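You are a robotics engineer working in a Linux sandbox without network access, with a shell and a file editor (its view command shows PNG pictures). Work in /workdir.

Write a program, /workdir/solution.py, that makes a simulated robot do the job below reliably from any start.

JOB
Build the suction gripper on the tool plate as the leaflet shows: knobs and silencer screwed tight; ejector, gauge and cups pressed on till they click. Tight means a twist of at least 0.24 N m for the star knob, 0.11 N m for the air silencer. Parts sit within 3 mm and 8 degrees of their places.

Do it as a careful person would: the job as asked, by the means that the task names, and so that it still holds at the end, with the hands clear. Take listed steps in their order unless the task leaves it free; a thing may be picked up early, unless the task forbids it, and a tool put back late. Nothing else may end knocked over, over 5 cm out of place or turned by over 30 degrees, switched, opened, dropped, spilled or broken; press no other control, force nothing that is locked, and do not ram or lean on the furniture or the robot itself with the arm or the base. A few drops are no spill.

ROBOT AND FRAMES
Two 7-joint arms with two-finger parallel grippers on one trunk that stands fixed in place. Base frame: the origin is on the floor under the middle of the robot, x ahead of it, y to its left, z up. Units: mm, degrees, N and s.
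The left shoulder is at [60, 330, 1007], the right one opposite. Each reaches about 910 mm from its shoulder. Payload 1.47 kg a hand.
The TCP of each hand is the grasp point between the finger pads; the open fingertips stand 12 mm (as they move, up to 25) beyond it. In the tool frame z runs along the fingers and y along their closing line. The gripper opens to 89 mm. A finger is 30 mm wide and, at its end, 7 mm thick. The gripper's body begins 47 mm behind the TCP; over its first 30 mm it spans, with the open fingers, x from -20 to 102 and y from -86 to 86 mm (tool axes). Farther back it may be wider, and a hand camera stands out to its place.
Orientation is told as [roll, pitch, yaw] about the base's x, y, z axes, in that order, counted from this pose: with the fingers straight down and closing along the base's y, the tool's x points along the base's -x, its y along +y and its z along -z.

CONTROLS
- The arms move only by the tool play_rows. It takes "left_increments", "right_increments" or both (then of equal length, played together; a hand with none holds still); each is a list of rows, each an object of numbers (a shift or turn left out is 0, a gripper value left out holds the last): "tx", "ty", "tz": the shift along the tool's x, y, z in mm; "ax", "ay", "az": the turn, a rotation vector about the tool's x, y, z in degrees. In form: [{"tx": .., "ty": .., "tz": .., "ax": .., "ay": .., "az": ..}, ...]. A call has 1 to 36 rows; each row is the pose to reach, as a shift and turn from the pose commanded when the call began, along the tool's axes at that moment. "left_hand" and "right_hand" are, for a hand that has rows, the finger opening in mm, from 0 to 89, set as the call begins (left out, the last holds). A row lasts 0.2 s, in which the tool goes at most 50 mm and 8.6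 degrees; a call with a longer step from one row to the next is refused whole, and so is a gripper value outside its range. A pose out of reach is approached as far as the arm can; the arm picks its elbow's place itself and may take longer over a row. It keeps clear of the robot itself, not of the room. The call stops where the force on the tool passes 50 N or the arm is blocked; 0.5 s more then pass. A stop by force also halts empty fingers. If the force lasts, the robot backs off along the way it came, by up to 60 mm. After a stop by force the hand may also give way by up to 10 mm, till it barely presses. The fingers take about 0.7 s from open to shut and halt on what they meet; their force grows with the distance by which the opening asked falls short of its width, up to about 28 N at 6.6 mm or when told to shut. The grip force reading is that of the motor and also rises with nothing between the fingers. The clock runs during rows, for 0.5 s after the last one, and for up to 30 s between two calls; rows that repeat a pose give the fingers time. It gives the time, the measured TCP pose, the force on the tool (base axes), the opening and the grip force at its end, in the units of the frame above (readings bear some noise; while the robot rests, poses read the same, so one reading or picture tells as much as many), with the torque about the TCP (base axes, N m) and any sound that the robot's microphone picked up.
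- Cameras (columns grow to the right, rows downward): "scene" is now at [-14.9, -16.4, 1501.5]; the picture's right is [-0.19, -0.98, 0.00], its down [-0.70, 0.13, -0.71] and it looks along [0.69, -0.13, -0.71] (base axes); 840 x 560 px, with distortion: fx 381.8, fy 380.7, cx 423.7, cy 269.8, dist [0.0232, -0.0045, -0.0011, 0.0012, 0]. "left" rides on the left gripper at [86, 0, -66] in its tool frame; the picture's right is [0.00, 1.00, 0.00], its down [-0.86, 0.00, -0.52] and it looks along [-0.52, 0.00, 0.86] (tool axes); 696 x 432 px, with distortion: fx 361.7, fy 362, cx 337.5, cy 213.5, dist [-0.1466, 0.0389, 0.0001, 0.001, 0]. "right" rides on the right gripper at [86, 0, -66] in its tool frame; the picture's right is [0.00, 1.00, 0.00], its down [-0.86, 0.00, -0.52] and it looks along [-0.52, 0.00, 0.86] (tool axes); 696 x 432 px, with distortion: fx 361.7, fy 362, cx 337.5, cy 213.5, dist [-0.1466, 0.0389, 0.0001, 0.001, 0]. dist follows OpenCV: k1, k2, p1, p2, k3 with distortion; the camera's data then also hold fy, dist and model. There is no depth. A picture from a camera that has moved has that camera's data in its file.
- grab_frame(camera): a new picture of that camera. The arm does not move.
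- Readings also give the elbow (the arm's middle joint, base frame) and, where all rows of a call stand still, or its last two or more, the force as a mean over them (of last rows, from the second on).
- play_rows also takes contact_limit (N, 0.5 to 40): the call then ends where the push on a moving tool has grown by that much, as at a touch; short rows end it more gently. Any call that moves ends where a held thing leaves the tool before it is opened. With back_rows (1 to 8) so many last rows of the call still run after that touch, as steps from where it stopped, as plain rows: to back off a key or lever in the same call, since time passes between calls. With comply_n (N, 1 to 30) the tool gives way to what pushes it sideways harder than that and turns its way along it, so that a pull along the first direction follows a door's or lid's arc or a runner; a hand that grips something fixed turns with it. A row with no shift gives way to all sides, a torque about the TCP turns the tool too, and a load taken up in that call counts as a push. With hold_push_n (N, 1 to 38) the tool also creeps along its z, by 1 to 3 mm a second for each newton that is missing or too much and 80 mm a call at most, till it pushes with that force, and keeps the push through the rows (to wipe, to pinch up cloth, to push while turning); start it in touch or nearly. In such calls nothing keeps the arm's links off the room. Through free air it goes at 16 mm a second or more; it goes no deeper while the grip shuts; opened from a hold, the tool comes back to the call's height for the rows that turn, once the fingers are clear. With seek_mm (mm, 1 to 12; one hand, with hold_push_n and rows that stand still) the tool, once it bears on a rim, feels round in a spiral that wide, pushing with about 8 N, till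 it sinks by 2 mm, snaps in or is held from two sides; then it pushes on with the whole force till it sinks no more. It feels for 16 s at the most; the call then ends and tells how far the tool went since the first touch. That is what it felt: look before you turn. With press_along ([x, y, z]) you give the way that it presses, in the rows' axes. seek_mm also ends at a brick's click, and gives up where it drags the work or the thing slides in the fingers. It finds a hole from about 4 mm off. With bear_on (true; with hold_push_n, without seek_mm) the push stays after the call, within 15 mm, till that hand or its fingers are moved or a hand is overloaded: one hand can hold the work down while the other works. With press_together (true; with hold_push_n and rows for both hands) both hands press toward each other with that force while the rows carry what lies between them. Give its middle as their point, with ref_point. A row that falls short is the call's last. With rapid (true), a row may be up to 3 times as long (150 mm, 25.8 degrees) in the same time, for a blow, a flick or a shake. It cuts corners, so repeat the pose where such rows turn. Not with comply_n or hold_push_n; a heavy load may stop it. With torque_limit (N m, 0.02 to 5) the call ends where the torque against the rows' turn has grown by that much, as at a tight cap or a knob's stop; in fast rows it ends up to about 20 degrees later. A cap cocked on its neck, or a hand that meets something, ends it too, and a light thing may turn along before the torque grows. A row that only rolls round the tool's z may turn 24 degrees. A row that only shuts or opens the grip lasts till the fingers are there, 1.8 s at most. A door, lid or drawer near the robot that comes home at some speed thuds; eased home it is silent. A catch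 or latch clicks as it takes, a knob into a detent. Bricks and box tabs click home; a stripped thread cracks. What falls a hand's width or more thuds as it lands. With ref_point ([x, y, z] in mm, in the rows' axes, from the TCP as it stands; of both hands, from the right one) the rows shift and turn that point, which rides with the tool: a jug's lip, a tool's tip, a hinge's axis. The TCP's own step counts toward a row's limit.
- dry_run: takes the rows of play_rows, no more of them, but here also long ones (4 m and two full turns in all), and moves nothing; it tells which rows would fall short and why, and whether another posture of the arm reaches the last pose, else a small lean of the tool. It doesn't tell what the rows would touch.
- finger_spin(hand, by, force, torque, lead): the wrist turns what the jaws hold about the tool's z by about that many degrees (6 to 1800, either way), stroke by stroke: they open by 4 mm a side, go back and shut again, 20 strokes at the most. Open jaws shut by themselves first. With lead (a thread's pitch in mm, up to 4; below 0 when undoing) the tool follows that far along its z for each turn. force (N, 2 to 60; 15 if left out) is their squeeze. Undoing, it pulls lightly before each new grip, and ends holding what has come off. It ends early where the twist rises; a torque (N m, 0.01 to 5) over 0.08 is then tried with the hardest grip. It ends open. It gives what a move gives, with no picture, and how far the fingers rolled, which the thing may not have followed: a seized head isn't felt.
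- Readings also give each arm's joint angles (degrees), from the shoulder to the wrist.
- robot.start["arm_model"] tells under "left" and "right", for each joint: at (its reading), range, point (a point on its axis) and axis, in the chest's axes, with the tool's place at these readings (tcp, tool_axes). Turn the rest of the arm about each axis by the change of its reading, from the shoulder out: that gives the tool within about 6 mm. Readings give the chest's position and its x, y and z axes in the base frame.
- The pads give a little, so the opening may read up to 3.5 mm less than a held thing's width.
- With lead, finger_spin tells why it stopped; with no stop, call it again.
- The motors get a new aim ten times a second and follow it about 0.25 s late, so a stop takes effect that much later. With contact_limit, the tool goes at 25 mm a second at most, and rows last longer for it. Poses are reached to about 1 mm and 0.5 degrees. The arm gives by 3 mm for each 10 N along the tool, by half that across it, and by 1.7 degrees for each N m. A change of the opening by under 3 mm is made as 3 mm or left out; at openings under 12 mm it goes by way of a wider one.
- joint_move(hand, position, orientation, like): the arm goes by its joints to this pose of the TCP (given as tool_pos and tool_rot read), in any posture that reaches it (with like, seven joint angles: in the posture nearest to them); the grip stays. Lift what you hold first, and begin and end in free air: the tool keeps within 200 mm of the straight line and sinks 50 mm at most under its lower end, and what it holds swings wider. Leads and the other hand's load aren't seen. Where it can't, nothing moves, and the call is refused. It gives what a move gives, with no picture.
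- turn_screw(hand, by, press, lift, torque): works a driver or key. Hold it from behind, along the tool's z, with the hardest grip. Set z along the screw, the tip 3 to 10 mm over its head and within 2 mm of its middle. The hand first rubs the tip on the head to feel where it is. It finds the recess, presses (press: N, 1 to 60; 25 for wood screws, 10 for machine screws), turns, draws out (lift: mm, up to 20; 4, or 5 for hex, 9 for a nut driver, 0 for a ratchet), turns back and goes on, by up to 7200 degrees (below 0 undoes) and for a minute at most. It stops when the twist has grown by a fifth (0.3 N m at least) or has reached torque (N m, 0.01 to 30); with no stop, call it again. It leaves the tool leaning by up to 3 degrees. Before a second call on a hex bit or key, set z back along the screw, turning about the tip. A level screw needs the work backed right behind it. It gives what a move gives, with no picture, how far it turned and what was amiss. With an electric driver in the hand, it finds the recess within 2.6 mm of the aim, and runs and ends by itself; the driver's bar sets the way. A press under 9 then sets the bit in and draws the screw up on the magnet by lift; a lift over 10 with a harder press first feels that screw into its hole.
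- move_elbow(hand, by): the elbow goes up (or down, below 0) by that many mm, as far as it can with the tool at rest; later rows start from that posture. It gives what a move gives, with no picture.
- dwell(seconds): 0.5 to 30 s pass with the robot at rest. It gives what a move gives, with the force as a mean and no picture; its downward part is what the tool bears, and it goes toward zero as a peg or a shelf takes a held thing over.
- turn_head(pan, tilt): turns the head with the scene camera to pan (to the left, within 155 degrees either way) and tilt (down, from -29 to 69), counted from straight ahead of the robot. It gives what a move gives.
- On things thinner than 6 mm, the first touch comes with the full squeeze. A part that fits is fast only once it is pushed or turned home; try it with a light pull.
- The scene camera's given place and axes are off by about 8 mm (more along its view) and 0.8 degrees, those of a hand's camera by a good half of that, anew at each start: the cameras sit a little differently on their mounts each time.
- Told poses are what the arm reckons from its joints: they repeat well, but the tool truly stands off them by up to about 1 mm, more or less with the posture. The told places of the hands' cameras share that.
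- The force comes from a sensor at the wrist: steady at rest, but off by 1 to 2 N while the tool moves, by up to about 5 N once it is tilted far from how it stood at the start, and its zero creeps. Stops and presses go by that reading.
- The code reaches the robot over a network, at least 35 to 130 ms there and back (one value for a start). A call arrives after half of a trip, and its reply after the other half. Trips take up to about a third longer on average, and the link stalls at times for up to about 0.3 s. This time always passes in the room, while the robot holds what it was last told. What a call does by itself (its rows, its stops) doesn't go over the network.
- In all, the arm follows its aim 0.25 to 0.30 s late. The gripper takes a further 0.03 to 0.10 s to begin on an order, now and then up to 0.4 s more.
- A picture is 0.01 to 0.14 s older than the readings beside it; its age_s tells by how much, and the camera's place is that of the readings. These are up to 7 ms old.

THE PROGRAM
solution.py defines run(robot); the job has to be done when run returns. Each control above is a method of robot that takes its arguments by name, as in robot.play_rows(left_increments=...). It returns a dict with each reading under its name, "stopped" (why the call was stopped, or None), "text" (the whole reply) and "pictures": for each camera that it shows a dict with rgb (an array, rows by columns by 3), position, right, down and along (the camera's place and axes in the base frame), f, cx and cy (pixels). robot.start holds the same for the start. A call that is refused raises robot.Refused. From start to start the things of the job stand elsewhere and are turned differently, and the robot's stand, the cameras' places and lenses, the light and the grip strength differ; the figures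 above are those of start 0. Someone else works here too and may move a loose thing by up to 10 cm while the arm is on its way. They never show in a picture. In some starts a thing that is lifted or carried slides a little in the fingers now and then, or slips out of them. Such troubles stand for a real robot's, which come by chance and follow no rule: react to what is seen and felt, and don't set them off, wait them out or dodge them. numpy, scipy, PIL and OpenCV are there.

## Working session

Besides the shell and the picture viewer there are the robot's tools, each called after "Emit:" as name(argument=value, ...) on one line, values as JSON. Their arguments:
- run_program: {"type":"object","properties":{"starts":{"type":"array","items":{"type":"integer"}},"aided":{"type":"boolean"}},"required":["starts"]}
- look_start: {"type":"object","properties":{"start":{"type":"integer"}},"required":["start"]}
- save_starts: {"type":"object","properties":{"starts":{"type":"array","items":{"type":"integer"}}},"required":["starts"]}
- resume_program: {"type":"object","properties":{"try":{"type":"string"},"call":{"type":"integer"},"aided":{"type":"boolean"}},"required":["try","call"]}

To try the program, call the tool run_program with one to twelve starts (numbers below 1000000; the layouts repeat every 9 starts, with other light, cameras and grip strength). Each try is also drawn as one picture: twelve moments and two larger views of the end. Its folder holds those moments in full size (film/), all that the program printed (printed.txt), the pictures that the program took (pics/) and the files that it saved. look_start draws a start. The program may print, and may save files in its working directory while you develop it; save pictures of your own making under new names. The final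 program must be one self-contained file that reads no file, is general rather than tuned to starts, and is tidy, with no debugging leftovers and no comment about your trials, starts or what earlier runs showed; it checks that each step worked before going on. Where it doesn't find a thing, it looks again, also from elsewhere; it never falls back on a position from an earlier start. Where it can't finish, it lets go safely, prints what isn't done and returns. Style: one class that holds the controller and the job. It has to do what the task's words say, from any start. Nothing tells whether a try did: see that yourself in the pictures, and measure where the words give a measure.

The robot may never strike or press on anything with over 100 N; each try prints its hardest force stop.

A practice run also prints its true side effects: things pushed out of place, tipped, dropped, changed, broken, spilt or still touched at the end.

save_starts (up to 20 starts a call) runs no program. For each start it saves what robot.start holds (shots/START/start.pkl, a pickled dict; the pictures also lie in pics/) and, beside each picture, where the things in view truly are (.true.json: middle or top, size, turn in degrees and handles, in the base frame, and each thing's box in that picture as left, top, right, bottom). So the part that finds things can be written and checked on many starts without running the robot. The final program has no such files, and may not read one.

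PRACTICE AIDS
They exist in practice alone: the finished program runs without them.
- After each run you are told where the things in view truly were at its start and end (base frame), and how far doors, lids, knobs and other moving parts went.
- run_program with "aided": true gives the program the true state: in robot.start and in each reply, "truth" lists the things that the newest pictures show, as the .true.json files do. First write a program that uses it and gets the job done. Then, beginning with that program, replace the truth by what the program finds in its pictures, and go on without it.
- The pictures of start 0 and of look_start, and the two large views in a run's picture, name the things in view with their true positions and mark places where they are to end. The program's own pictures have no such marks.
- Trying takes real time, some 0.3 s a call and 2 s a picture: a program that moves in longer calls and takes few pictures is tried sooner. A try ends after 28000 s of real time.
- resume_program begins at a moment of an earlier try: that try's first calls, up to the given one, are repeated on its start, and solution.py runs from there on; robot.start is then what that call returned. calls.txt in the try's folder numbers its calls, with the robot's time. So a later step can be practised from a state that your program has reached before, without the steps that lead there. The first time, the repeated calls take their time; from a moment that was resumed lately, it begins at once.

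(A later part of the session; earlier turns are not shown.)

```bash
cd /workdir; cat src/c_vision.py
```

```text
    # ---------------------------------------------------------------- seeing

    def look(self):
        """Takes a picture with the working hand's camera."""
        shot = self.robot.grab_frame(camera=self.hand)["pictures"][self.hand]
        return self.make_view(self.hand, shot, self.tool(), self.gap())

    @staticmethod
    def make_view(hand, shot, tool, gap):
        image = shot["rgb"].astype(np.float32)
        pixels = image[::4, ::4].reshape(-1, 3)
        grey = pixels.mean(axis=1)
        plain = (grey > 0.6 * np.percentile(grey, 70)) & (np.ptp(pixels, axis=1) < 0.35 * grey)
        image /= np.median(pixels[plain] if plain.sum() > 100 else pixels, axis=0) + 1e-3
        small = cv2.resize(image, None, fx=0.125, fy=0.125, interpolation=cv2.INTER_AREA)
        grey, level = small.mean(axis=2), 1.0
        for low, high in ((0.6, 1.35), (0.75, 1.12)):
            plain = ((np.ptp(small, axis=2) < 0.08 * grey) & (grey > low * level) & (grey < high * level)) * 1.0
            level = (gaussian_filter(grey * plain, 6) + 0.01) / (gaussian_filter(plain, 6) + 0.01)
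        image /= cv2.resize(level, image.shape[1::-1])[..., None]
        matrix = np.array([[shot["f"], 0, shot["cx"]], [0, shot.get("fy", shot["f"]), shot["cy"]], [0, 0, 1.0]])
        return SimpleNamespace(hand=hand, image=image, matrix=matrix, tool=tool, gap=gap, scores={},
                               lens=np.array(shot.get("dist", [0] * 5), float))

    @staticmethod
    def score(view, paint):
        if paint not in view.scores:
            view.scores[paint] = PAINTS[paint][0](*np.moveaxis(view.image, 2, 0), view.image.mean(axis=2))
        return view.scores[paint]

    def camera(self, view):
        return chain(view.tool, self.mount[view.hand])

    @staticmethod
    def flatten(camera, points):
        """Where points appear to an ideal pinhole camera."""
        local = (points - camera[0]) @ camera[1]
        return local[:, :2] / np.maximum(local[:, 2:], 5.0)

    @staticmethod
    def pixels(view, flat):
        k1, k2, p1, p2, k3 = view.lens
        x, y = flat.T
        r2 = x * x + y * y
        gain = 1 + np.minimum(r2, 2.5) * (k1 + np.minimum(r2, 2.5) * (k2 + r2 * k3))
        bent = np.c_[x * gain + 2 * p1 * x * y + p2 * (r2 + 2 * x * x),
                     y * gain + p1 * (r2 + 2 * y * y) + 2 * p2 * x * y]
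        return bent * np.diag(view.matrix)[:2] + view.matrix[:2, 2]

    def in_frame(self, view, point):
        flat = self.flatten(self.camera(view), point[None])
        return np.linalg.norm(flat) < 1.3 and np.all(np.abs(self.pixels(view, flat) / view.image.shape[1::-1] - 0.5) < 0.47)

    def on_level(self, view, pixels, height):
        """Where the rays through some pixels meet a level plane."""
        flat = cv2.undistortPointsIter(np.array(pixels, float).reshape(-1, 1, 2), view.matrix, view.lens,
                                       None, None, (cv2.TERM_CRITERIA_COUNT, 20, 0)).reshape(-1, 2)
        origin, axes = self.camera(view)
        rays = np.c_[flat, np.ones(len(flat))] @ axes.T
        return origin + rays * ((height - origin[2]) / np.minimum(rays[:, 2], -0.05))[:, None]

    def cover(self, view, pieces, margin):
        """A mask of the pixels that convex pieces (in the base frame) cover."""
        mask = np.zeros(view.image.shape[:2], np.uint8)
        for piece in pieces:
            hull = cv2.convexHull(self.flatten(self.camera(view), piece).astype(np.float32))[:, 0]
            steps = np.linspace(0, 1, 6, endpoint=False)[:, None]
            rim = (hull[:, None] + steps * (np.roll(hull, -1, axis=0) - hull)[:, None]).reshape(-1, 2)
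            cv2.fillPoly(mask, [np.clip(self.pixels(view, rim), -5000, 5000).round().astype(np.int32)], 1)
        return cv2.dilate(mask, np.ones((2 * margin + 1,) * 2, np.uint8)) > 0

    def blind(self, view, others=(), level=0.0):
        """The pixels hidden by the fingers and by what stands over a level of other things, given as (name, pose)."""
        fingers = [placed(view.tool, box(*bounds.T) * (1, side, 1))
                   for bounds in hand_boxes(view.gap)[:4] for side in (1, -1)]
        pieces = [placed(pose, points) for name, pose in others for points in SOLIDS[name]]
        return self.cover(view, fingers + [piece for piece in pieces if piece[:, 2].max() > level + 3], 2)

    def outline(self, view, model, pose):
        """Samples on a model's edges: model points, their pixels, outward normals and paints."""
        camera = self.camera(view)
        flats = [self.flatten(camera, placed(pose, points)) for points, _, _ in model]
        orders = [cv2.convexHull(flat.astype(np.float32), returnPoints=False)[:, 0] for flat in flats]
        hulls = [flat[order] for flat, order in zip(flats, orders)]
        sides = [np.roll(hull, -1, axis=0) - hull for hull in hulls]
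        lengths = [np.linalg.norm(side, axis=1) + 1e-12 for side in sides]
        outward = [side[:, ::-1] * (1, -1) / length[:, None] for side, length in zip(sides, lengths)]
        focal = view.matrix[0, 0]
        samples = []
        for index, (points, paint, role) in enumerate(model):
            sight = camera[0] - placed(pose, points[0])
            facing = sight @ pose[1][:, 2] / np.linalg.norm(sight) * {"mark": 1, "sole": -1}.get(role, 0)
            if paint is None or role in ("mark", "sole") and facing < 0.3:
                continue
            ends = np.cumsum(lengths[index])
            count = int(np.clip(ends[-1] * focal / 3, 12, 240))
            along = (np.arange(count) + 0.5) / count * ends[-1]
            edge = np.searchsorted(ends, along)
            share = (1 - (ends[edge] - along) / lengths[index][edge])[:, None]
            first, second = points[orders[index]][edge], points[np.roll(orders[index], -1)][edge]
            spots = first + share * (second - first)
            flat = self.flatten(camera, placed(pose, spots))
            shown = np.ones(count, bool)
            for other, (_, _, other_role) in enumerate(model):
                if other != index and (other_role == "screen" or other_role == "body" and not facing):
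                    outside = ((flat[:, None] - hulls[other]) * outward[other]).sum(axis=2).max(axis=1)
                    shown &= outside * focal > (2.0 if other_role == "screen" else 0.3)
            at = self.pixels(view, flat)
            normal = outward[index][edge]
            tangent = self.pixels(view, flat + 1e-3 * normal[:, ::-1] * (-1, 1)) - at
            normal = tangent[:, ::-1] * (1, -1) / np.linalg.norm(tangent, axis=1)[:, None]
            samples.append((spots[shown], at[shown], normal[shown], paint))
        return samples

    def edges(self, view, model, pose, blind, reach):
        """Finds the picture's edge within reach pixels of each visible sample of a model."""
        height, width = blind.shape

        def visible(at):
            column, row = at.round().astype(int).T
            inside = (column > 3) & (column < width - 4) & (row > 3) & (row < height - 4)
            return inside & ~blind[np.clip(row, 0, height - 1), np.clip(column, 0, width - 1)]

        steps = np.arange(-reach - 1, reach + 1.01, 0.5)
        found, total = [np.zeros((0, 7))], 0
        for spots, at, normal, paint in self.outline(view, model, pose):
            keep = visible(at) & (np.linalg.norm(spots[:, :2], axis=1) < 130)
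            spots, at, normal = spots[keep], at[keep], normal[keep]
            total += len(at)
            if not len(at):
                continue
            line = at[:, None] + steps[:, None] * normal[:, None]
            across = (normal[:, ::-1] * (-1, 1))[:, None]
            profile = np.mean([map_coordinates(self.score(view, paint), np.moveaxis(line + k * across, 2, 0)[::-1],
                                               order=1, mode="nearest") for k in (-1, 0, 1)], axis=0)
            fall = gaussian_filter1d(profile[:, :-2] - profile[:, 2:], 1.0, axis=1)
            peak = 1 + np.argmax(fall[:, 1:-1] * (1 - 0.3 * (steps[2:-2] / reach) ** 2), axis=1)
            before, top, after = (fall[np.arange(len(at)), peak + k] for k in (-1, 0, 1))
            offset = steps[peak + 1] + np.clip(0.25 * (before - after) / np.minimum(before - 2 * top + after, -1e-9),
                                               -0.5, 0.5)
            edge = at + offset[:, None] * normal
            good = (top > 0.03) & (np.abs(offset) < reach) & visible(edge)
            found.append(np.c_[spots, edge, normal][good])
        return np.vstack(found), total

    def misfit(self, view, camera, pose, found):
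        at = self.pixels(view, self.flatten(camera, placed(pose, found[:, :3])))
        return ((at - found[:, 3:5]) * found[:, 5:]).sum(axis=1)

    @staticmethod
    def solve(residual, start, slack, scale):
        """Robust Gauss-Newton fit; slack holds the prior deviation of each unknown (0: fixed)."""
        free = np.flatnonzero(slack)
        values = np.array(start, float)
        for _ in range(4):
            errors = residual(values)
            slopes = np.array([(residual(values + 0.01 * np.eye(len(values))[k]) - errors) / 0.01 for k in free]).T
            weights = 1 / (1 + (errors / scale) ** 2) ** 2
            prior = np.asarray(slack, float)[free] ** -2
            normal = slopes.T @ (weights[:, None] * slopes) + np.diag(prior)
            values[free] -= np.linalg.solve(normal, slopes.T @ (weights * errors) + prior * values[free])
        return values

    def fit(self, view, model, guess, slack, blind, reach=8):
        """Fits a model's pose to a picture; slack is (x, y, z, roll, pitch, yaw) in level axes along its x.

        The result holds the pose, the share of its visible outline that lies on an edge in the
        picture (support), a finer measure of the same (closeness) and the number of visible samples.
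        """
        camera, axes = self.camera(view), turn(yaw_of(guess) * UP)

        def moved(values):
            return guess[0] + axes @ values[:3], turn(axes @ values[3:]) @ guess[1]

        values = np.zeros(6)
        for span in [span for span in (24, 16, 12, 8, 5, 3) if span <= reach] + [2.5]:
            found, total = self.edges(view, model, moved(values), blind, span)
            if len(found) < 8:
                return SimpleNamespace(pose=guess, support=0.0, seen=total, found=found, closeness=0.0)
            values = self.solve(lambda v: self.misfit(view, camera, moved(v), found), values, slack, span / 2)
        errors = np.abs(self.misfit(view, camera, moved(values), found))
        return SimpleNamespace(pose=moved(values), support=np.sum(errors < 1.2) / total, seen=total, found=found,
                               closeness=np.exp(-errors ** 2).sum() / total)

    def painted(self, view, paint):
        return cv2.GaussianBlur(self.score(view, paint), (0, 0), 1.0) > PAINTS[paint][1]

    def patches(self, view, paint, blind):
        """Contours of the patches of one paint, each with a flag for being partly hidden."""
        blind = blind.copy()
        blind[:2], blind[-2:], blind[:, :2], blind[:, -2:] = True, True, True, True
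        mask = (self.painted(view, paint) & ~blind).astype(np.uint8)
        near = cv2.dilate(blind.astype(np.uint8), np.ones((3, 3), np.uint8))
        contours = cv2.findContours(mask, cv2.RETR_LIST, cv2.CHAIN_APPROX_NONE)[0]
        return [(contour[:, 0], bool(near[contour[:, 0, 1], contour[:, 0, 0]].any()))
                for contour in contours if cv2.contourArea(contour, oriented=True) < -40]

    @staticmethod
    def rectangle(points):
        """Middle, length, width and bearing of the smallest rectangle round level points."""
        middle, (first, second), angle = cv2.minAreaRect(points[:, :2].astype(np.float32))
        return np.array(middle), max(first, second), min(first, second), angle + (90 if second > first else 0)

    def paint_at(self, view, paint, points):
        at = self.pixels(view, self.flatten(self.camera(view), np.atleast_2d(points)))
        return map_coordinates(self.score(view, paint), at.T[::-1], order=1, mode="constant")

    def spot_plate(self, view):
        """The tool plate in a picture, by its black frame and red mark; None if it isn't there."""
        origin = self.camera(view)[0]
        blind, best = self.blind(view), None
        for contour, cut in self.patches(view, "dark", blind):
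            middle, length, width, angle = self.rectangle(self.on_level(view, contour, origin[2] - 100))
            if cut or not 2.2 < length / max(width, 1e-3) < 3.2 or not 15 < length < 130:
                continue
            top = origin + (np.r_[middle, origin[2] - 100] - origin) * 97.5 / length
            for yaw in (angle - 90, angle + 90):
                guess = upright(top - UP * FRAME_HEIGHT / 2, yaw)
                if self.paint_at(view, "red", placed(guess, [0, -57, 0]))[0] > 0.2:
                    fit = self.fit(view, MODELS["plate"], guess, (10, 10, 10, 0.5, 0.5, 5), blind)
                    if fit.support > (best.support if best else 0.55):
                        best = fit
        return best

    def fit_loose(self, view, name, guess, blind):
        """Fits a part that rests somewhere."""
        guesses = [guess]
        if name in self.tumbled and (180 in FALLS[name].rolls if plumb(guess) else round(tilt_of(guess)) == 90):
            guesses.append(chain(guess, (PARTS[name].height * UP, turn([180, 0, 0]))))
        if name == "knob" and plumb(guess):
            guesses = [chain(each, upright([0, 0, 0], yaw)) for each in guesses for yaw in (0, 13, 26, 39)]
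        if name == "arm":
            guesses = [chain(guess, upright([along, 0, 0])) for along in (0, -4, 4, -8, 8, -13, 13)]
        slack = (8, 8, 0, 0, 0, 0 if plumb(guess) and PARTS[name].round and name != "knob" else 10)
        fits = [self.fit(view, (MODELS if standing(each) else FALLEN_MODELS)[name], each, slack, blind)
                for each in guesses]
        best = max(fits, key=self.evidence)
        if name == "gauge" and standing(best.pose):
            if self.paint_at(view, "yellow", placed(best.pose, rings((7.5, 26)))).mean() > 0.1:
                return fits[-1 if standing(guess) else 0]    # its brass stem points up
            best.pose = self.read_needle(view, best.pose)
        return best

    def match(self, view, model, paint, pose, mask, bounds):
        """Slides a model's silhouette over a box in a mask of its paint; returns the best score and pixel shift."""
        camera = self.camera(view)
        pieces = sorted([(placed(pose, points), shade) for points, shade, _ in model],
                        key=lambda piece: -np.linalg.norm(piece[0].mean(axis=0) - camera[0]))
        shapes = [self.pixels(view, self.flatten(camera, points)).round().astype(np.int32) for points, _ in pieces]
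        painted = np.vstack([shape for shape, (_, shade) in zip(shapes, pieces) if shade == paint])
        corner, size = painted.min(axis=0) - 4, np.ptp(painted, axis=0) + 9
        if size.max() > 900:
            return 0.0, np.zeros(2)
        labels = np.zeros(size[::-1], np.uint8)
        for shape, (_, shade) in zip(shapes, pieces):
            cv2.fillConvexPoly(labels, cv2.convexHull(shape - corner), {paint: 1, None: 2, "pit": 2}.get(shade, 0))
        inside = labels == 1
        ring = (cv2.dilate(inside.astype(np.uint8), np.ones((9, 9), np.uint8)) > 0) & (labels == 0)
        weights = inside / max(inside.sum(), 40) - 0.6 * ring / max(ring.sum(), 1)
        first, extent = np.array(bounds[:2]) - size // 2, np.array(bounds[2:]) + size
        window = cv2.warpAffine(mask, np.c_[np.eye(2), -first], extent.tolist(), borderValue=HIDDEN)
        _, score, _, best = cv2.minMaxLoc(cv2.matchTemplate(window, weights.astype(np.float32), cv2.TM_CCORR))
        return score, first + best - corner

    def guesses(self, view, contour, mask, name, level, fallen):
        """The poses in which a standing, or a fallen, part might make some of a patch: (score, name, pose)."""
        part = PARTS[name]
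        paint, model = (FALLS[name].paint, FALLEN_MODELS[name]) if fallen else (part.paint, MODELS[name])
        model = [(points, paint if shade == "vivid" else shade, role) for points, shade, role in model]
        painted = np.vstack([points for points, shade, _ in model if shade == paint])
        anchor = (painted.min(axis=0) + painted.max(axis=0)) / 2
        for roll in FALLS[name].rolls if fallen else (0,):
            lying = resting(name, turn([roll, 0, 0]), anchor, np.zeros(3), level)
            height = placed(lying, anchor)[2]
            middle, length, _, angle = self.rectangle(self.on_level(view, contour, height))
            if length < 0.3 * np.ptp(painted, axis=0).max() or not self.within_reach(np.r_[middle, level]):
                continue
            if level > self.bench and np.any(np.abs(placed(inverse(self.plate), np.r_[middle, 0])[:2]) > (100, 78)):
                continue
            at = self.pixels(view, self.flatten(self.camera(view), np.r_[middle, height][None]))
            yaws = (angle, angle + 180) if not part.round else range(0, 360, 20) if roll % 180 else (0,)
            for yaw in yaws[:1] if name == "arm" else yaws:
                pose = chain(upright(np.r_[middle, 0], yaw), lying)
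                score, shift = self.match(view, model, paint, pose, mask, cv2.boundingRect(contour))
                yield score, name, shifted(pose, self.on_level(view, at + shift, height)[0] - np.r_[middle, height])

    def identify(self, view, contour, paint, kinds, level, blind):
        """The part that best explains a patch of one paint, as (name, pose); None if none does."""
        mask = np.where(blind, HIDDEN, self.painted(view, paint)).astype(np.float32)
        guesses = sorted([guess for name, fallen in kinds
                          for guess in self.guesses(view, contour, mask, name, level, fallen)],
                         key=lambda guess: -guess[0])
        tried, fits = Counter(), []
        for score, name, guess in guesses:
            tried[name, round(tilt_of(guess))] += 1
            if score > max(0.5, guesses[0][0] - 0.25) and tried[name, round(tilt_of(guess))] <= 4:
                fits.append((name, self.fit_loose(view, name, guess, blind)))
        fits = [(name, fit) for name, fit in fits if fit.seen >= 20 and self.convincing(name, fit)]
        name, fit = max(fits, key=lambda pair: self.evidence(pair[1]), default=(None, None))
        return fit and (name, fit.pose)

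    def spot(self, view, names, level, known):
        """The parts of some kinds that rest on a level and aren't known yet, as (name, pose)."""
        found, blind = [], self.blind(view, known, level) if names else None
        for paint in PAINTS:
            kinds = [(name, False) for name in names if PARTS[name].paint == paint]
            kinds += [(name, True) for name in names if FALLS[name].paint == paint and name in self.tumbled]
            for contour, _ in self.patches(view, paint, blind) if kinds else ():
                for _ in range(3):
                    hit = self.identify(view, contour, paint, kinds, level, blind)
                    if hit:
                        found.append(hit)
                        blind = blind | self.blind(view, [hit], level)
                    if not hit or blind[contour[:, 1], contour[:, 0]].mean() > 0.75:
                        break
        return found

    @staticmethod
    def evidence(fit):
        return (fit.closeness - 0.4) * fit.seen

    @staticmethod
    def convincing(name, fit):
        return fit.seen >= 15 and fit.support > (0.65 if standing(fit.pose) and name != "spring" else 0.55)

    def read_needle(self, view, pose):
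        """The gauge's pose, turned so that its x runs along the red needle."""
        def redness(yaw):
            return self.paint_at(view, "red", placed(upright(pose[0], yaw), box(range(5, 14), (0,), (26,)))).sum()

        return upright(pose[0], max(range(-180, 180, 2), key=redness))

    def calibrate(self, sightings):
        """Finds the camera's true mount and the plate's pose from several views of the plate."""
        start = upright(np.mean([fit.pose[0] for _, fit in sightings], axis=0), yaw_of(sightings[0][1].pose))

        def unpack(values):
            return (chain(start, upright(values[:3], values[3])),
                    chain(NOMINAL_MOUNT, (values[4:7], turn(values[7:]))))

        def residual(values):
            plate, mount = unpack(values)
            return np.concatenate([self.misfit(view, chain(view.tool, mount), plate, fit.found)
                                   for view, fit in sightings])

        values = np.zeros(10)
        for scale in (30, 5, 1):
            values = self.solve(residual, values, (30, 30, 30, 5, 3, 3, 4, 0.2, 0.2, 0.2), scale)
        self.plates[self.hand], self.mount[self.hand] = unpack(values)
        return float(np.median(np.abs(residual(values))))
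```

```bash
cd /workdir; cat src/d_plan.py src/e_find.py
```

```text
    # ---------------------------------------------------------------- planning

    @staticmethod
    def stretch(hand, tool):
        """How far the wrist is from the shoulder at a tool pose."""
        axis = tool[1][:, 2]
        back = SHOULDER[hand] - (tool[0] - WRIST_BACK * axis)
        along = back @ axis
        return np.hypot(np.linalg.norm(back - along * axis) - WRIST_OFFSET, along)

    def reaches(self, hand, tool, limit=EASY_REACH):
        return -105 < SIDE[hand] * wrap(heading_of(tool)) < 60 and self.stretch(hand, tool) < limit

    def hand_for(self, point):
        return "left" if point[1] > self.plate[0][1] else "right"

    def within_reach(self, point):
        return np.linalg.norm((point - SHOULDER[self.hand_for(point)])[:2]) < 885

    @staticmethod
    def awkwardness(hand, point, heading):
        return abs(wrap(heading - bearing(point - SHOULDER[hand]))) / 30

    @staticmethod
    def obstacles(things, near):
        """The points on some things round a place, and one far below it."""
        points = cloud(things)
        return np.vstack([points[np.linalg.norm(points[:, :2] - near[:2], axis=1) < 260], near - 500 * UP])

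    def headroom(self, tool, gap, points):
        """The least height of the TCP at which the hand and its load pass well over some points."""
        points = points[np.linalg.norm(points[:, :2] - tool[0][:2], axis=1) < 280]
        bodies = [(tool, low * (1, 0, 1) - high * (0, 1, 0), high) for low, high in hand_boxes(gap)]
        least = self.bench + 100
        if self.load:
            pose, shape = chain(tool, self.load.grip), SKELETONS[self.load.name]
            bodies.append((pose, shape.min(axis=0), shape.max(axis=0)))
            least = self.bench + 20 + tool[0][2] - bottom_of(self.load.name, pose)
        for (origin, axes), low, high in bodies:
            local, down = (points - origin) @ axes, -axes[2] + 1e-9
            first, second = (low - MARGIN - local) / down, (high + MARGIN - local) / down
            enter, leave = np.minimum(first, second).max(axis=1), np.maximum(first, second).min(axis=1)
            least = max(least, tool[0][2] + leave[enter < leave].max(initial=-np.inf))
        return least

    @staticmethod
    def clearance(tool, gap, points):
        """The least distance from the hand to some points."""
        local = ((points - tool[0]) @ tool[1]).astype(np.float32)
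        x, y, z = local[:, 0], np.abs(local[:, 1]), local[:, 2]
        return float(min(np.max([low[0] - x, x - high[0], low[1] - y, y - high[1], low[2] - z, z - high[2]], axis=0).min()
                         for low, high in hand_boxes(gap)))

    @staticmethod
    def part_clearance(name, pose, points):
        """The least distance from a part to some points."""
        local, size = (points - pose[0]) @ pose[1], SKELETONS[name].max(axis=0)
        aside = (np.linalg.norm(local[:, :2], axis=1) - PARTS[name].width / 2 if PARTS[name].round
                 else (np.abs(local[:, :2]) - size[:2]).max(axis=1))
        return float(np.max([aside, -local[:, 2], local[:, 2] - PARTS[name].height], axis=0).min())

    @staticmethod
    def grip_pose(name, pose, heading, tilt):
        """The tool pose that has a standing part just ahead of the fingers' lowest corner."""
        part = PARTS[name]
        rotation = lean(heading, tilt)
        corner = pose[0] + part.low * UP - turn(heading * UP) @ [2, 0, 0]
        return corner - rotation @ [-15, 0, fingertip(part.width)], rotation

    @staticmethod
    def hold(name, poses, rotation, stem, width):
        """The tool pose that has most of a stem between the pads and keeps the hand off the ground
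        in all poses of the part; None if there is none."""
        tip, points = fingertip(width), placed(poses[0], stem)
        middle = points.mean(axis=0)
        spots = box(range(-22, 23, 2), (0,), tip - np.arange(-10, 24, 1.5))
        inside = (points - middle) @ rotation + spots[:, None]
        depth = np.clip(np.minimum(15 - np.abs(inside[..., 0]), tip - inside[..., 2]), 0, 6).mean(axis=1)
        origins = middle - spots @ rotation.T
        corners = np.vstack([box(*(bounds * (1, 0, 1)).T) for bounds in hand_boxes(width)[[0, 4, 5]]])
        corners = placed(inverse(poses[0]), origins[:, None] + corners @ rotation.T)
        free = np.all([placed(pose, corners)[..., 2].min(axis=1) > bottom_of(name, pose) + 1.5 for pose in poses], axis=0)
        if not PARTS[name].round and width == FALLS[name].width:
            free &= corners[..., 2].min(axis=1) > FALLS[name].span[0]
        best = np.argmax(free * (depth - 0.01 * np.linalg.norm(spots - (tip - 12) * UP, axis=1)))
        return (origins[best], rotation) if free[best] and depth[best] > 0.9 else None

    @staticmethod
    def headings(name, pose):
        """The headings at which the fingers close across a part whose axis is plumb."""
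        if not PARTS[name].round:
            return wrap(yaw_of(pose) + np.array([0, 180]))
        return wrap(yaw_of(pose) + 90 + np.arange(14) * 180 / 7) if name == "knob" else np.arange(-180, 180, 10)

    def tilts_for(self, hand, name, place):
        """The tilts of a hand with which it can work a part at its place."""
        swings = (-STROKE / 2, STROKE / 2) if name in THREADS else (0,) if PARTS[name].round else ()
        outward = bearing(place[0] - SHOULDER[hand])
        return [tilt for tilt in PARTS[name].tilts
                if all(self.reaches(hand, self.grip_pose(name, shifted(place, 20 * UP), outward + swing, tilt))
                       for swing in swings)]

    def takings(self, hand, name, pose, place):
        """The ways to take a standing part so that it can be put on its place: (cost, tool, width, poses)."""
        tilts = self.tilts_for(hand, name, place)
        for heading in self.headings(name, pose):
            for tilt in tilts:
                there = self.grip_pose(name, place, heading + yaw_of(place) - yaw_of(pose), tilt)
                if name not in ("ejector", "gauge") or self.reaches(hand, there):
                    yield (abs(tilt - PARTS[name].tilts[0]) / 5, self.grip_pose(name, pose, heading, tilt),
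                           PARTS[name].width, [pose])

    def stems(self, name, pose):
        """The ways to close the fingers across a part's axis: (heading, points between the pads, width)."""
        fall = FALLS[name]
        headings = self.headings(name, pose) if plumb(pose) else wrap(yaw_of(pose) + np.array([-90, 90]))
        return [(heading, box((x,), (0,), np.linspace(*fall.span, 7)), fall.width)
                for x in fall.stems for heading in headings]

    def tippings(self, hand, name, pose):
        """The ways to turn a fallen part upright where it is, or from its head to its side."""
        middle, level = PARTS[name].height / 2 * UP, bottom_of(name, pose)
        for heading, stem, width in self.stems(name, pose):
            if not self.reaches(hand, (pose[0], lean(heading, -5)), FULL_REACH):
                continue
            axis = lean(heading, 0)[:, 1]
            needed = np.degrees(np.arctan2(np.cross(pose[1][:, 2], UP) @ axis, pose[1][2, 2]))
            for angle in (needed,) if abs(needed) < 135 and name not in ("bush", "spring") else (90, -90):
                poses = [resting(name, turn(share * angle * axis) @ pose[1], middle, placed(pose, middle), level)
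                         for share in np.linspace(0, 1, 7)]
                for mean in (20, 30, 40):
                    tool = self.hold(name, poses, lean(heading, mean - angle / 2), stem, width)
                    if tool:
                        yield abs(mean - 25) / 5, tool, width, poses

    def liftings(self, hand, name, pose):
        """The ways to take a part in any position, only to put it down elsewhere.

        The fingers may also come askew and turn the part square as they shut.
        """
        part, tilts = PARTS[name], (0, 15, 30) if name == "arm" and standing(pose) else (0, 15, 30, 45, 60)
        across = box((0,), np.linspace(-0.3, 0.3, 7) * part.width, (part.height / 2,))
        if standing(pose) and not part.round:
            grips = [(heading, box((0,), (0,), np.linspace(2, part.height, 7)), part.width)
                     for heading in self.headings(name, pose)]
        else:
            grips = self.stems(name, pose) if part.round else []
        if round(tilt_of(pose)) == 90:
            grips += [(yaw_of(pose) + flip, across, part.height) for flip in (0, 180)]
        for skew in (0,) if part.round and plumb(pose) else (0, 20, -20, 40, -40):
            square = about(pose, middle_of(name, pose), skew)
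            for (heading, stem, width), tilt in product(grips, tilts):
                if self.reaches(hand, (pose[0], lean(heading + skew, tilt)), FULL_REACH + 10):
                    tool = self.hold(name, [square], lean(heading + skew, tilt), stem, width)
                    if tool:
                        yield abs(tilt - 30) / 15 + abs(skew) / 4, tool, min(width + 0.8 * abs(skew), 80), [square]

    def roomiest(self, hand, name, options, points):
        """The best of some ways to take a part among some obstacles; None if the hand reaches none."""
        ranked, best = [], None
        for cost, tool, width, poses in options:
            tools = [chain(pose, chain(inverse(poses[0]), tool)) for pose in poses]
            if all(self.reaches(hand, shifted(each, rise * UP), FULL_REACH) for each in tools for rise in (0, 70)):
                cost += self.awkwardness(hand, tool[0], heading_of(tool))
                cost += max(max(self.stretch(hand, each) for each in tools) - EASY_REACH, 0) / 2
                cost += 10 * sum(apart(tool, old) < 20 and np.linalg.norm(turn_between(old[1], tool[1])) < 18
                                 for old in self.balked)
                ranked += [(cost, tools, width, poses, UP), (cost + 2, tools, width, poses, -tool[1][:, 2])]
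        for cost, tools, width, poses, way in sorted(ranked, key=lambda option: option[0]):
            if best and best.merit >= ROOM - cost:
                break
            shifts = [15 * way, 35 * way, 60 * way, 60 * way + 30 * UP]
            stops = tools[::2] + [shifted(tools[0], shift) for shift in shifts]
            stops += [shifted(tools[-1], rise * UP) for rise in (25, 50) if poses[1:]]
            room = min([self.clearance(stop, width + PLAY, points) for stop in stops]
                       + [self.part_clearance(name, pose, points) + 4
                          for pose in poses[2::2] or [shifted(poses[0], shift) for shift in shifts]])
            merit = min(room, ROOM) + 3 * min(room - 4, 0) - cost
            if best is None or merit > best.merit:
                best = SimpleNamespace(hand=hand, tool=tools[0], width=width, poses=poses, way=way, room=room,
                                       merit=merit)
        return best

    def plan_next(self, name, pose, place, things):
        """The best way to take a standing part for its place, or to tip a fallen one, among some things."""
        middle = middle_of(name, pose)
        hand = self.hand_for(middle)
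        options = self.takings(hand, name, pose, place) if standing(pose) else self.tippings(hand, name, pose)
        plan = self.roomiest(hand, name, options, self.obstacles(things, middle))
        if plan:
            plan.purpose = "take" if standing(pose) else "tip"
        return plan

    def plan_shift(self, thing, place):
        """The best way to take a part that is wanted at a place in order to put it down on a better spot first."""
        middle = middle_of(thing.name, thing.pose)
        hand = self.hand_for(middle)
        plan = self.roomiest(hand, thing.name, self.liftings(hand, thing.name, thing.pose),
                             self.obstacles(self.assembly() + self.stock(but=thing), middle))
        if plan:
            plan.purpose, plan.place, plan.merit = "shift", place, plan.merit - 12
        return plan

    def plan(self, thing, place):
        """What is best done next with a part that is wanted at a place; None if nothing can be."""
        plan = self.plan_next(thing.name, thing.pose, place, self.assembly() + self.stock(but=thing))
        plans = [plan] if plan and plan.room >= 4 else [plan, self.plan_shift(thing, place)]
        return max((plan for plan in plans if plan and plan.room > -6), key=lambda plan: plan.merit, default=None)

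    def plan_clearing(self, thing, plan):
        """The pose on the bare bench to which a part is best shifted; None if there is none."""
        spots = placed(self.plate, SPOTS[self.bare & (SIDE[self.hand] * SPOTS[:, 1] > 0)])
        name, held, middle = thing.name, plan.poses[0], middle_of(thing.name, thing.pose)
        things = self.assembly(STEPS[:3] + self.fitted[3:]) + self.stock(but=thing)
        points, best = cloud(things), SimpleNamespace(merit=-np.inf, pose=None)

        def openness(spot):
            return (min(np.linalg.norm(points[:, :2] - spot[:2], axis=1).min(), 100)
                    - 0.1 * np.linalg.norm((spot - middle)[:2]) - 0.2 * (spot[0] - SHOULDER[self.hand][0]))

        for spot in sorted(spots, key=openness, reverse=True)[:16]:
            near = self.obstacles(things, spot)
            for heading in SIDE[self.hand] * np.array([0, -30, 30, -60, 55, -90]):
                rotation = turn((heading - heading_of(plan.tool)) * UP) @ held[1]
                pose = resting(name, rotation, PARTS[name].height / 2 * UP, spot, self.bench)
                tool = chain(pose, chain(inverse(held), plan.tool))
                if not self.reaches(self.hand, tool) or self.part_clearance(name, pose, near) < 8 or min(
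                        self.clearance(shifted(tool, rise * UP), plan.width + PLAY, near) for rise in (0, 30, 60)) < 5:
                    continue
                following = self.plan_next(name, pose, plan.place, things)
                merit = following.merit if following else -50
                if merit > best.merit:
                    best = SimpleNamespace(merit=merit, pose=pose)
                if merit > ROOM - 4:
                    return pose
        return best.pose

    def plan_place(self, name, grip, place):
        """The pose in which a part that is held with some grip is best put on its place."""
        hand, offset = self.hand, -heading_of(inverse(grip))
        if name in THREADS:
            yaws = [self.first_heading(place) + offset]
        elif name in ("ejector", "gauge", "arm"):
            yaws = [yaw_of(place)] + [yaw_of(place) + 180] * (name == "arm")
        else:
            yaws = np.arange(-180, 180, 10) + offset
        points, options = self.obstacles(self.assembly() + self.stock(), place[0]), []
        for yaw in yaws:
            tool = chain(upright(place[0], yaw), inverse(grip))
            if self.reaches(hand, tool, EASY_REACH + 6):
                room = min(self.clearance(shifted(tool, rise * UP), PARTS[name].width + PLAY, points)
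                           for rise in (0, 20, 40))
                options.append((min(room, ROOM) - self.awkwardness(hand, place[0], yaw - offset), yaw))
        if not options:
            raise Trouble(f"the {name} can't be brought to its place")
        return upright(place[0], max(options)[1])

    def first_heading(self, place):
        """The heading at which the working hand begins a screwing stroke."""
        return bearing(place[0] - SHOULDER[self.hand]) + STROKE / 2

    # ---------------------------------------------------------------- finding

    def find_plate(self):
        """Looks for the tool plate, then views it from several sides to measure it and the camera."""
        side = SIDE[self.hand]
        for x, y in ((650, 110), (650, -40), (520, 110), (650, 260), (760, 160), (520, -40)):
            self.go((np.array([x, y * side, 990.0]), lean(-20 * side, 31)), rest=2)
            view = self.look()
            first = self.spot_plate(view)
            if first is None:
                continue
            sightings = [(view, first)]
            for offset, heading, tilt in (((-70, 0, 95), 0, 35), ((-10, 20, 115), -80, 45), ((-90, 0, 115), -25, 15),
                                          ((-40, 0, 115), -25, 50), ((-40, 50, 140), -40, 35)):
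                pose = first.pose[0] + np.multiply(offset, (1, side, 1)), lean(heading * side, tilt)
                if len(sightings) < 5 and self.reaches(self.hand, pose):
                    self.go(pose, rest=2)
                    view = self.look()
                    fit = self.spot_plate(view)
                    sightings += [(view, fit)] * bool(fit)
            if len(sightings) >= 3 and self.calibrate(sightings) < 1:
                return
        raise Impasse("the tool plate was not found")

    def notice(self, view):
        """Brings the list of loose parts, and the map of the bare bench, up to date with a picture."""
        doubtful = []
        for thing in list(self.loose):
            middle = middle_of(thing.name, thing.pose)
            if self.in_frame(view, middle):
                blind = self.blind(view, self.assembly() + self.stock(but=thing), bottom_of(thing.name, thing.pose))
                fit, sight = self.fit_loose(view, thing.name, thing.pose, blind), self.camera(view)[0] - middle
                if self.convincing(thing.name, fit):
                    thing.pose = fit.pose
                elif fit.seen >= 15 and np.linalg.norm(sight[:2]) < 0.85 * sight[2]:
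                    self.forget(thing)
                    doubtful += [thing] * int(fit.support > 0.45)
        for level, names in ((self.bench, set(PARTS)), (self.plate[0][2], self.tumbled)):
            found = self.spot(view, sorted(names & set(self.missing())), level, self.assembly() + self.stock())
            self.loose += [Thing(name, pose) for name, pose in found]
        self.loose += [thing for thing in doubtful if self.missing()[thing.name]
                       and all(apart(thing.pose, pose) > 30 for name, pose in self.stock() if name == thing.name)]
        shades = [self.paint_at(view, "bright", placed(self.plate, SPOTS + aside)) for aside in rings((25, 0))[::6]]
        self.bare |= np.abs(np.array(shades) - 1).max(axis=0) < 0.12

    def forget(self, thing):
        self.loose.remove(thing)
        self.clue = middle_of(thing.name, thing.pose)

    def missing(self):
        """How many parts of each kind are neither put on, nor held, nor seen lying about."""
        held = [self.load.name] if self.load else []
        return (Counter(name for name, _ in STEPS)
                - Counter([name for name, _ in self.fitted + self.stock()] + held))

    def view_of(self, point, distance):
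        """A picture of a point from as straight above as the hand can reach."""
        position, axes = self.mount[self.hand]
        for tilt in (33, 45, 57):
            rotation = lean(bearing(point - SHOULDER[self.hand]), tilt)
            tool = point - rotation @ (position + distance * axes[:, 2]), rotation
            if self.reaches(self.hand, tool):
                break
        self.travel(tool, gap=89, land=False)
        return self.look()

    def survey(self, lookout):
        ahead, outward, up, inward, tilt = lookout
        pose = self.plate[0] + (ahead, outward * SIDE[self.hand], up), lean(-inward * SIDE[self.hand], tilt)
        if self.reaches(self.hand, pose):
            with suppress(OutOfReach):
                self.travel(pose, gap=89, land=False)
                self.notice(self.look())

    def look_for_missing(self):
        """Looks where a part that is unaccounted for has last been."""
        if self.missing() - self.written_off and self.clue is not None:
            clue = np.r_[self.clue[:2], self.bench]
            self.use(self.hand_for(clue))
            self.notice(self.view_of(clue, 290))

    def take_stock(self):
        """Searches the bench till all parts are accounted for, or there is nowhere left to look from."""
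        self.look_for_missing()
        for lookouts in (NEAR_LOOKOUTS, FAR_LOOKOUTS):
            for hand in sorted(SIDE, key=self.hand.__ne__):
                for lookout in lookouts:
                    if not self.missing() - self.written_off:
                        return
                    self.tumbled |= set(self.missing())
                    self.use(hand)
                    self.survey(lookout)
        self.written_off = self.missing()

    def measure(self, view, place):
        """Where a place on the plate truly is, as a picture shows the plate, ejector and arms round it."""
        model = [(placed(chain(inverse(place), pose), points), paint, role) for name, pose in self.assembly()
                 if name == "plate" or not PARTS[name].round for points, paint, role in MODELS[name]]
        others = [(name, pose) for name, pose in self.assembly()[1:] if PARTS[name].round] + self.stock()
        if self.load:
            others.append((self.load.name, chain(view.tool, self.load.grip)))
        fit = self.fit(view, model, place, (1.5, 1.5, 1, 0, 0, 0.5), self.blind(view, others, self.plate[0][2]), 3)
        trusted = fit.seen >= 40 and fit.support > 0.6 and apart(fit.pose, place) < 1.5
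        return at_height(fit.pose, place[0][2]) if trusted else place

    def locate_arm(self):
        """The pose on the plate of the arm put on last: exactly that of a set of pins if it is seated there."""
        view = self.view_of(placed(self.plate, self.fitted[-1][1][0] * (1, 1, 0) - (60, 0, 0)), 270)
        blind = self.blind(view, self.assembly()[1:-1], self.plate[0][2] + EJECTOR_TOP)
        seats = [spot for name, spot in STEPS[len(self.fitted) - 1:] if name == "arm"]
        fit = max((self.fit(view, MODELS["arm"], chain(self.plate, shifted(seat, rise * UP)), (3, 3, 6, 0, 3, 3), blind)
                   for seat in seats for rise in (0, 12, 24)), key=lambda fit: fit.closeness)
        if fit.support < 0.6:
            self.fitted.pop()
            raise Trouble("the arm is not on its pins")
        pose = chain(inverse(self.plate), fit.pose)
        pose = next((seat for seat in seats if apart(seat, pose) < 3 and pose[0][2] < 4 and tilt_of(pose) < 3), pose)
        self.fitted[-1] = ("arm", pose)
        return pose
```

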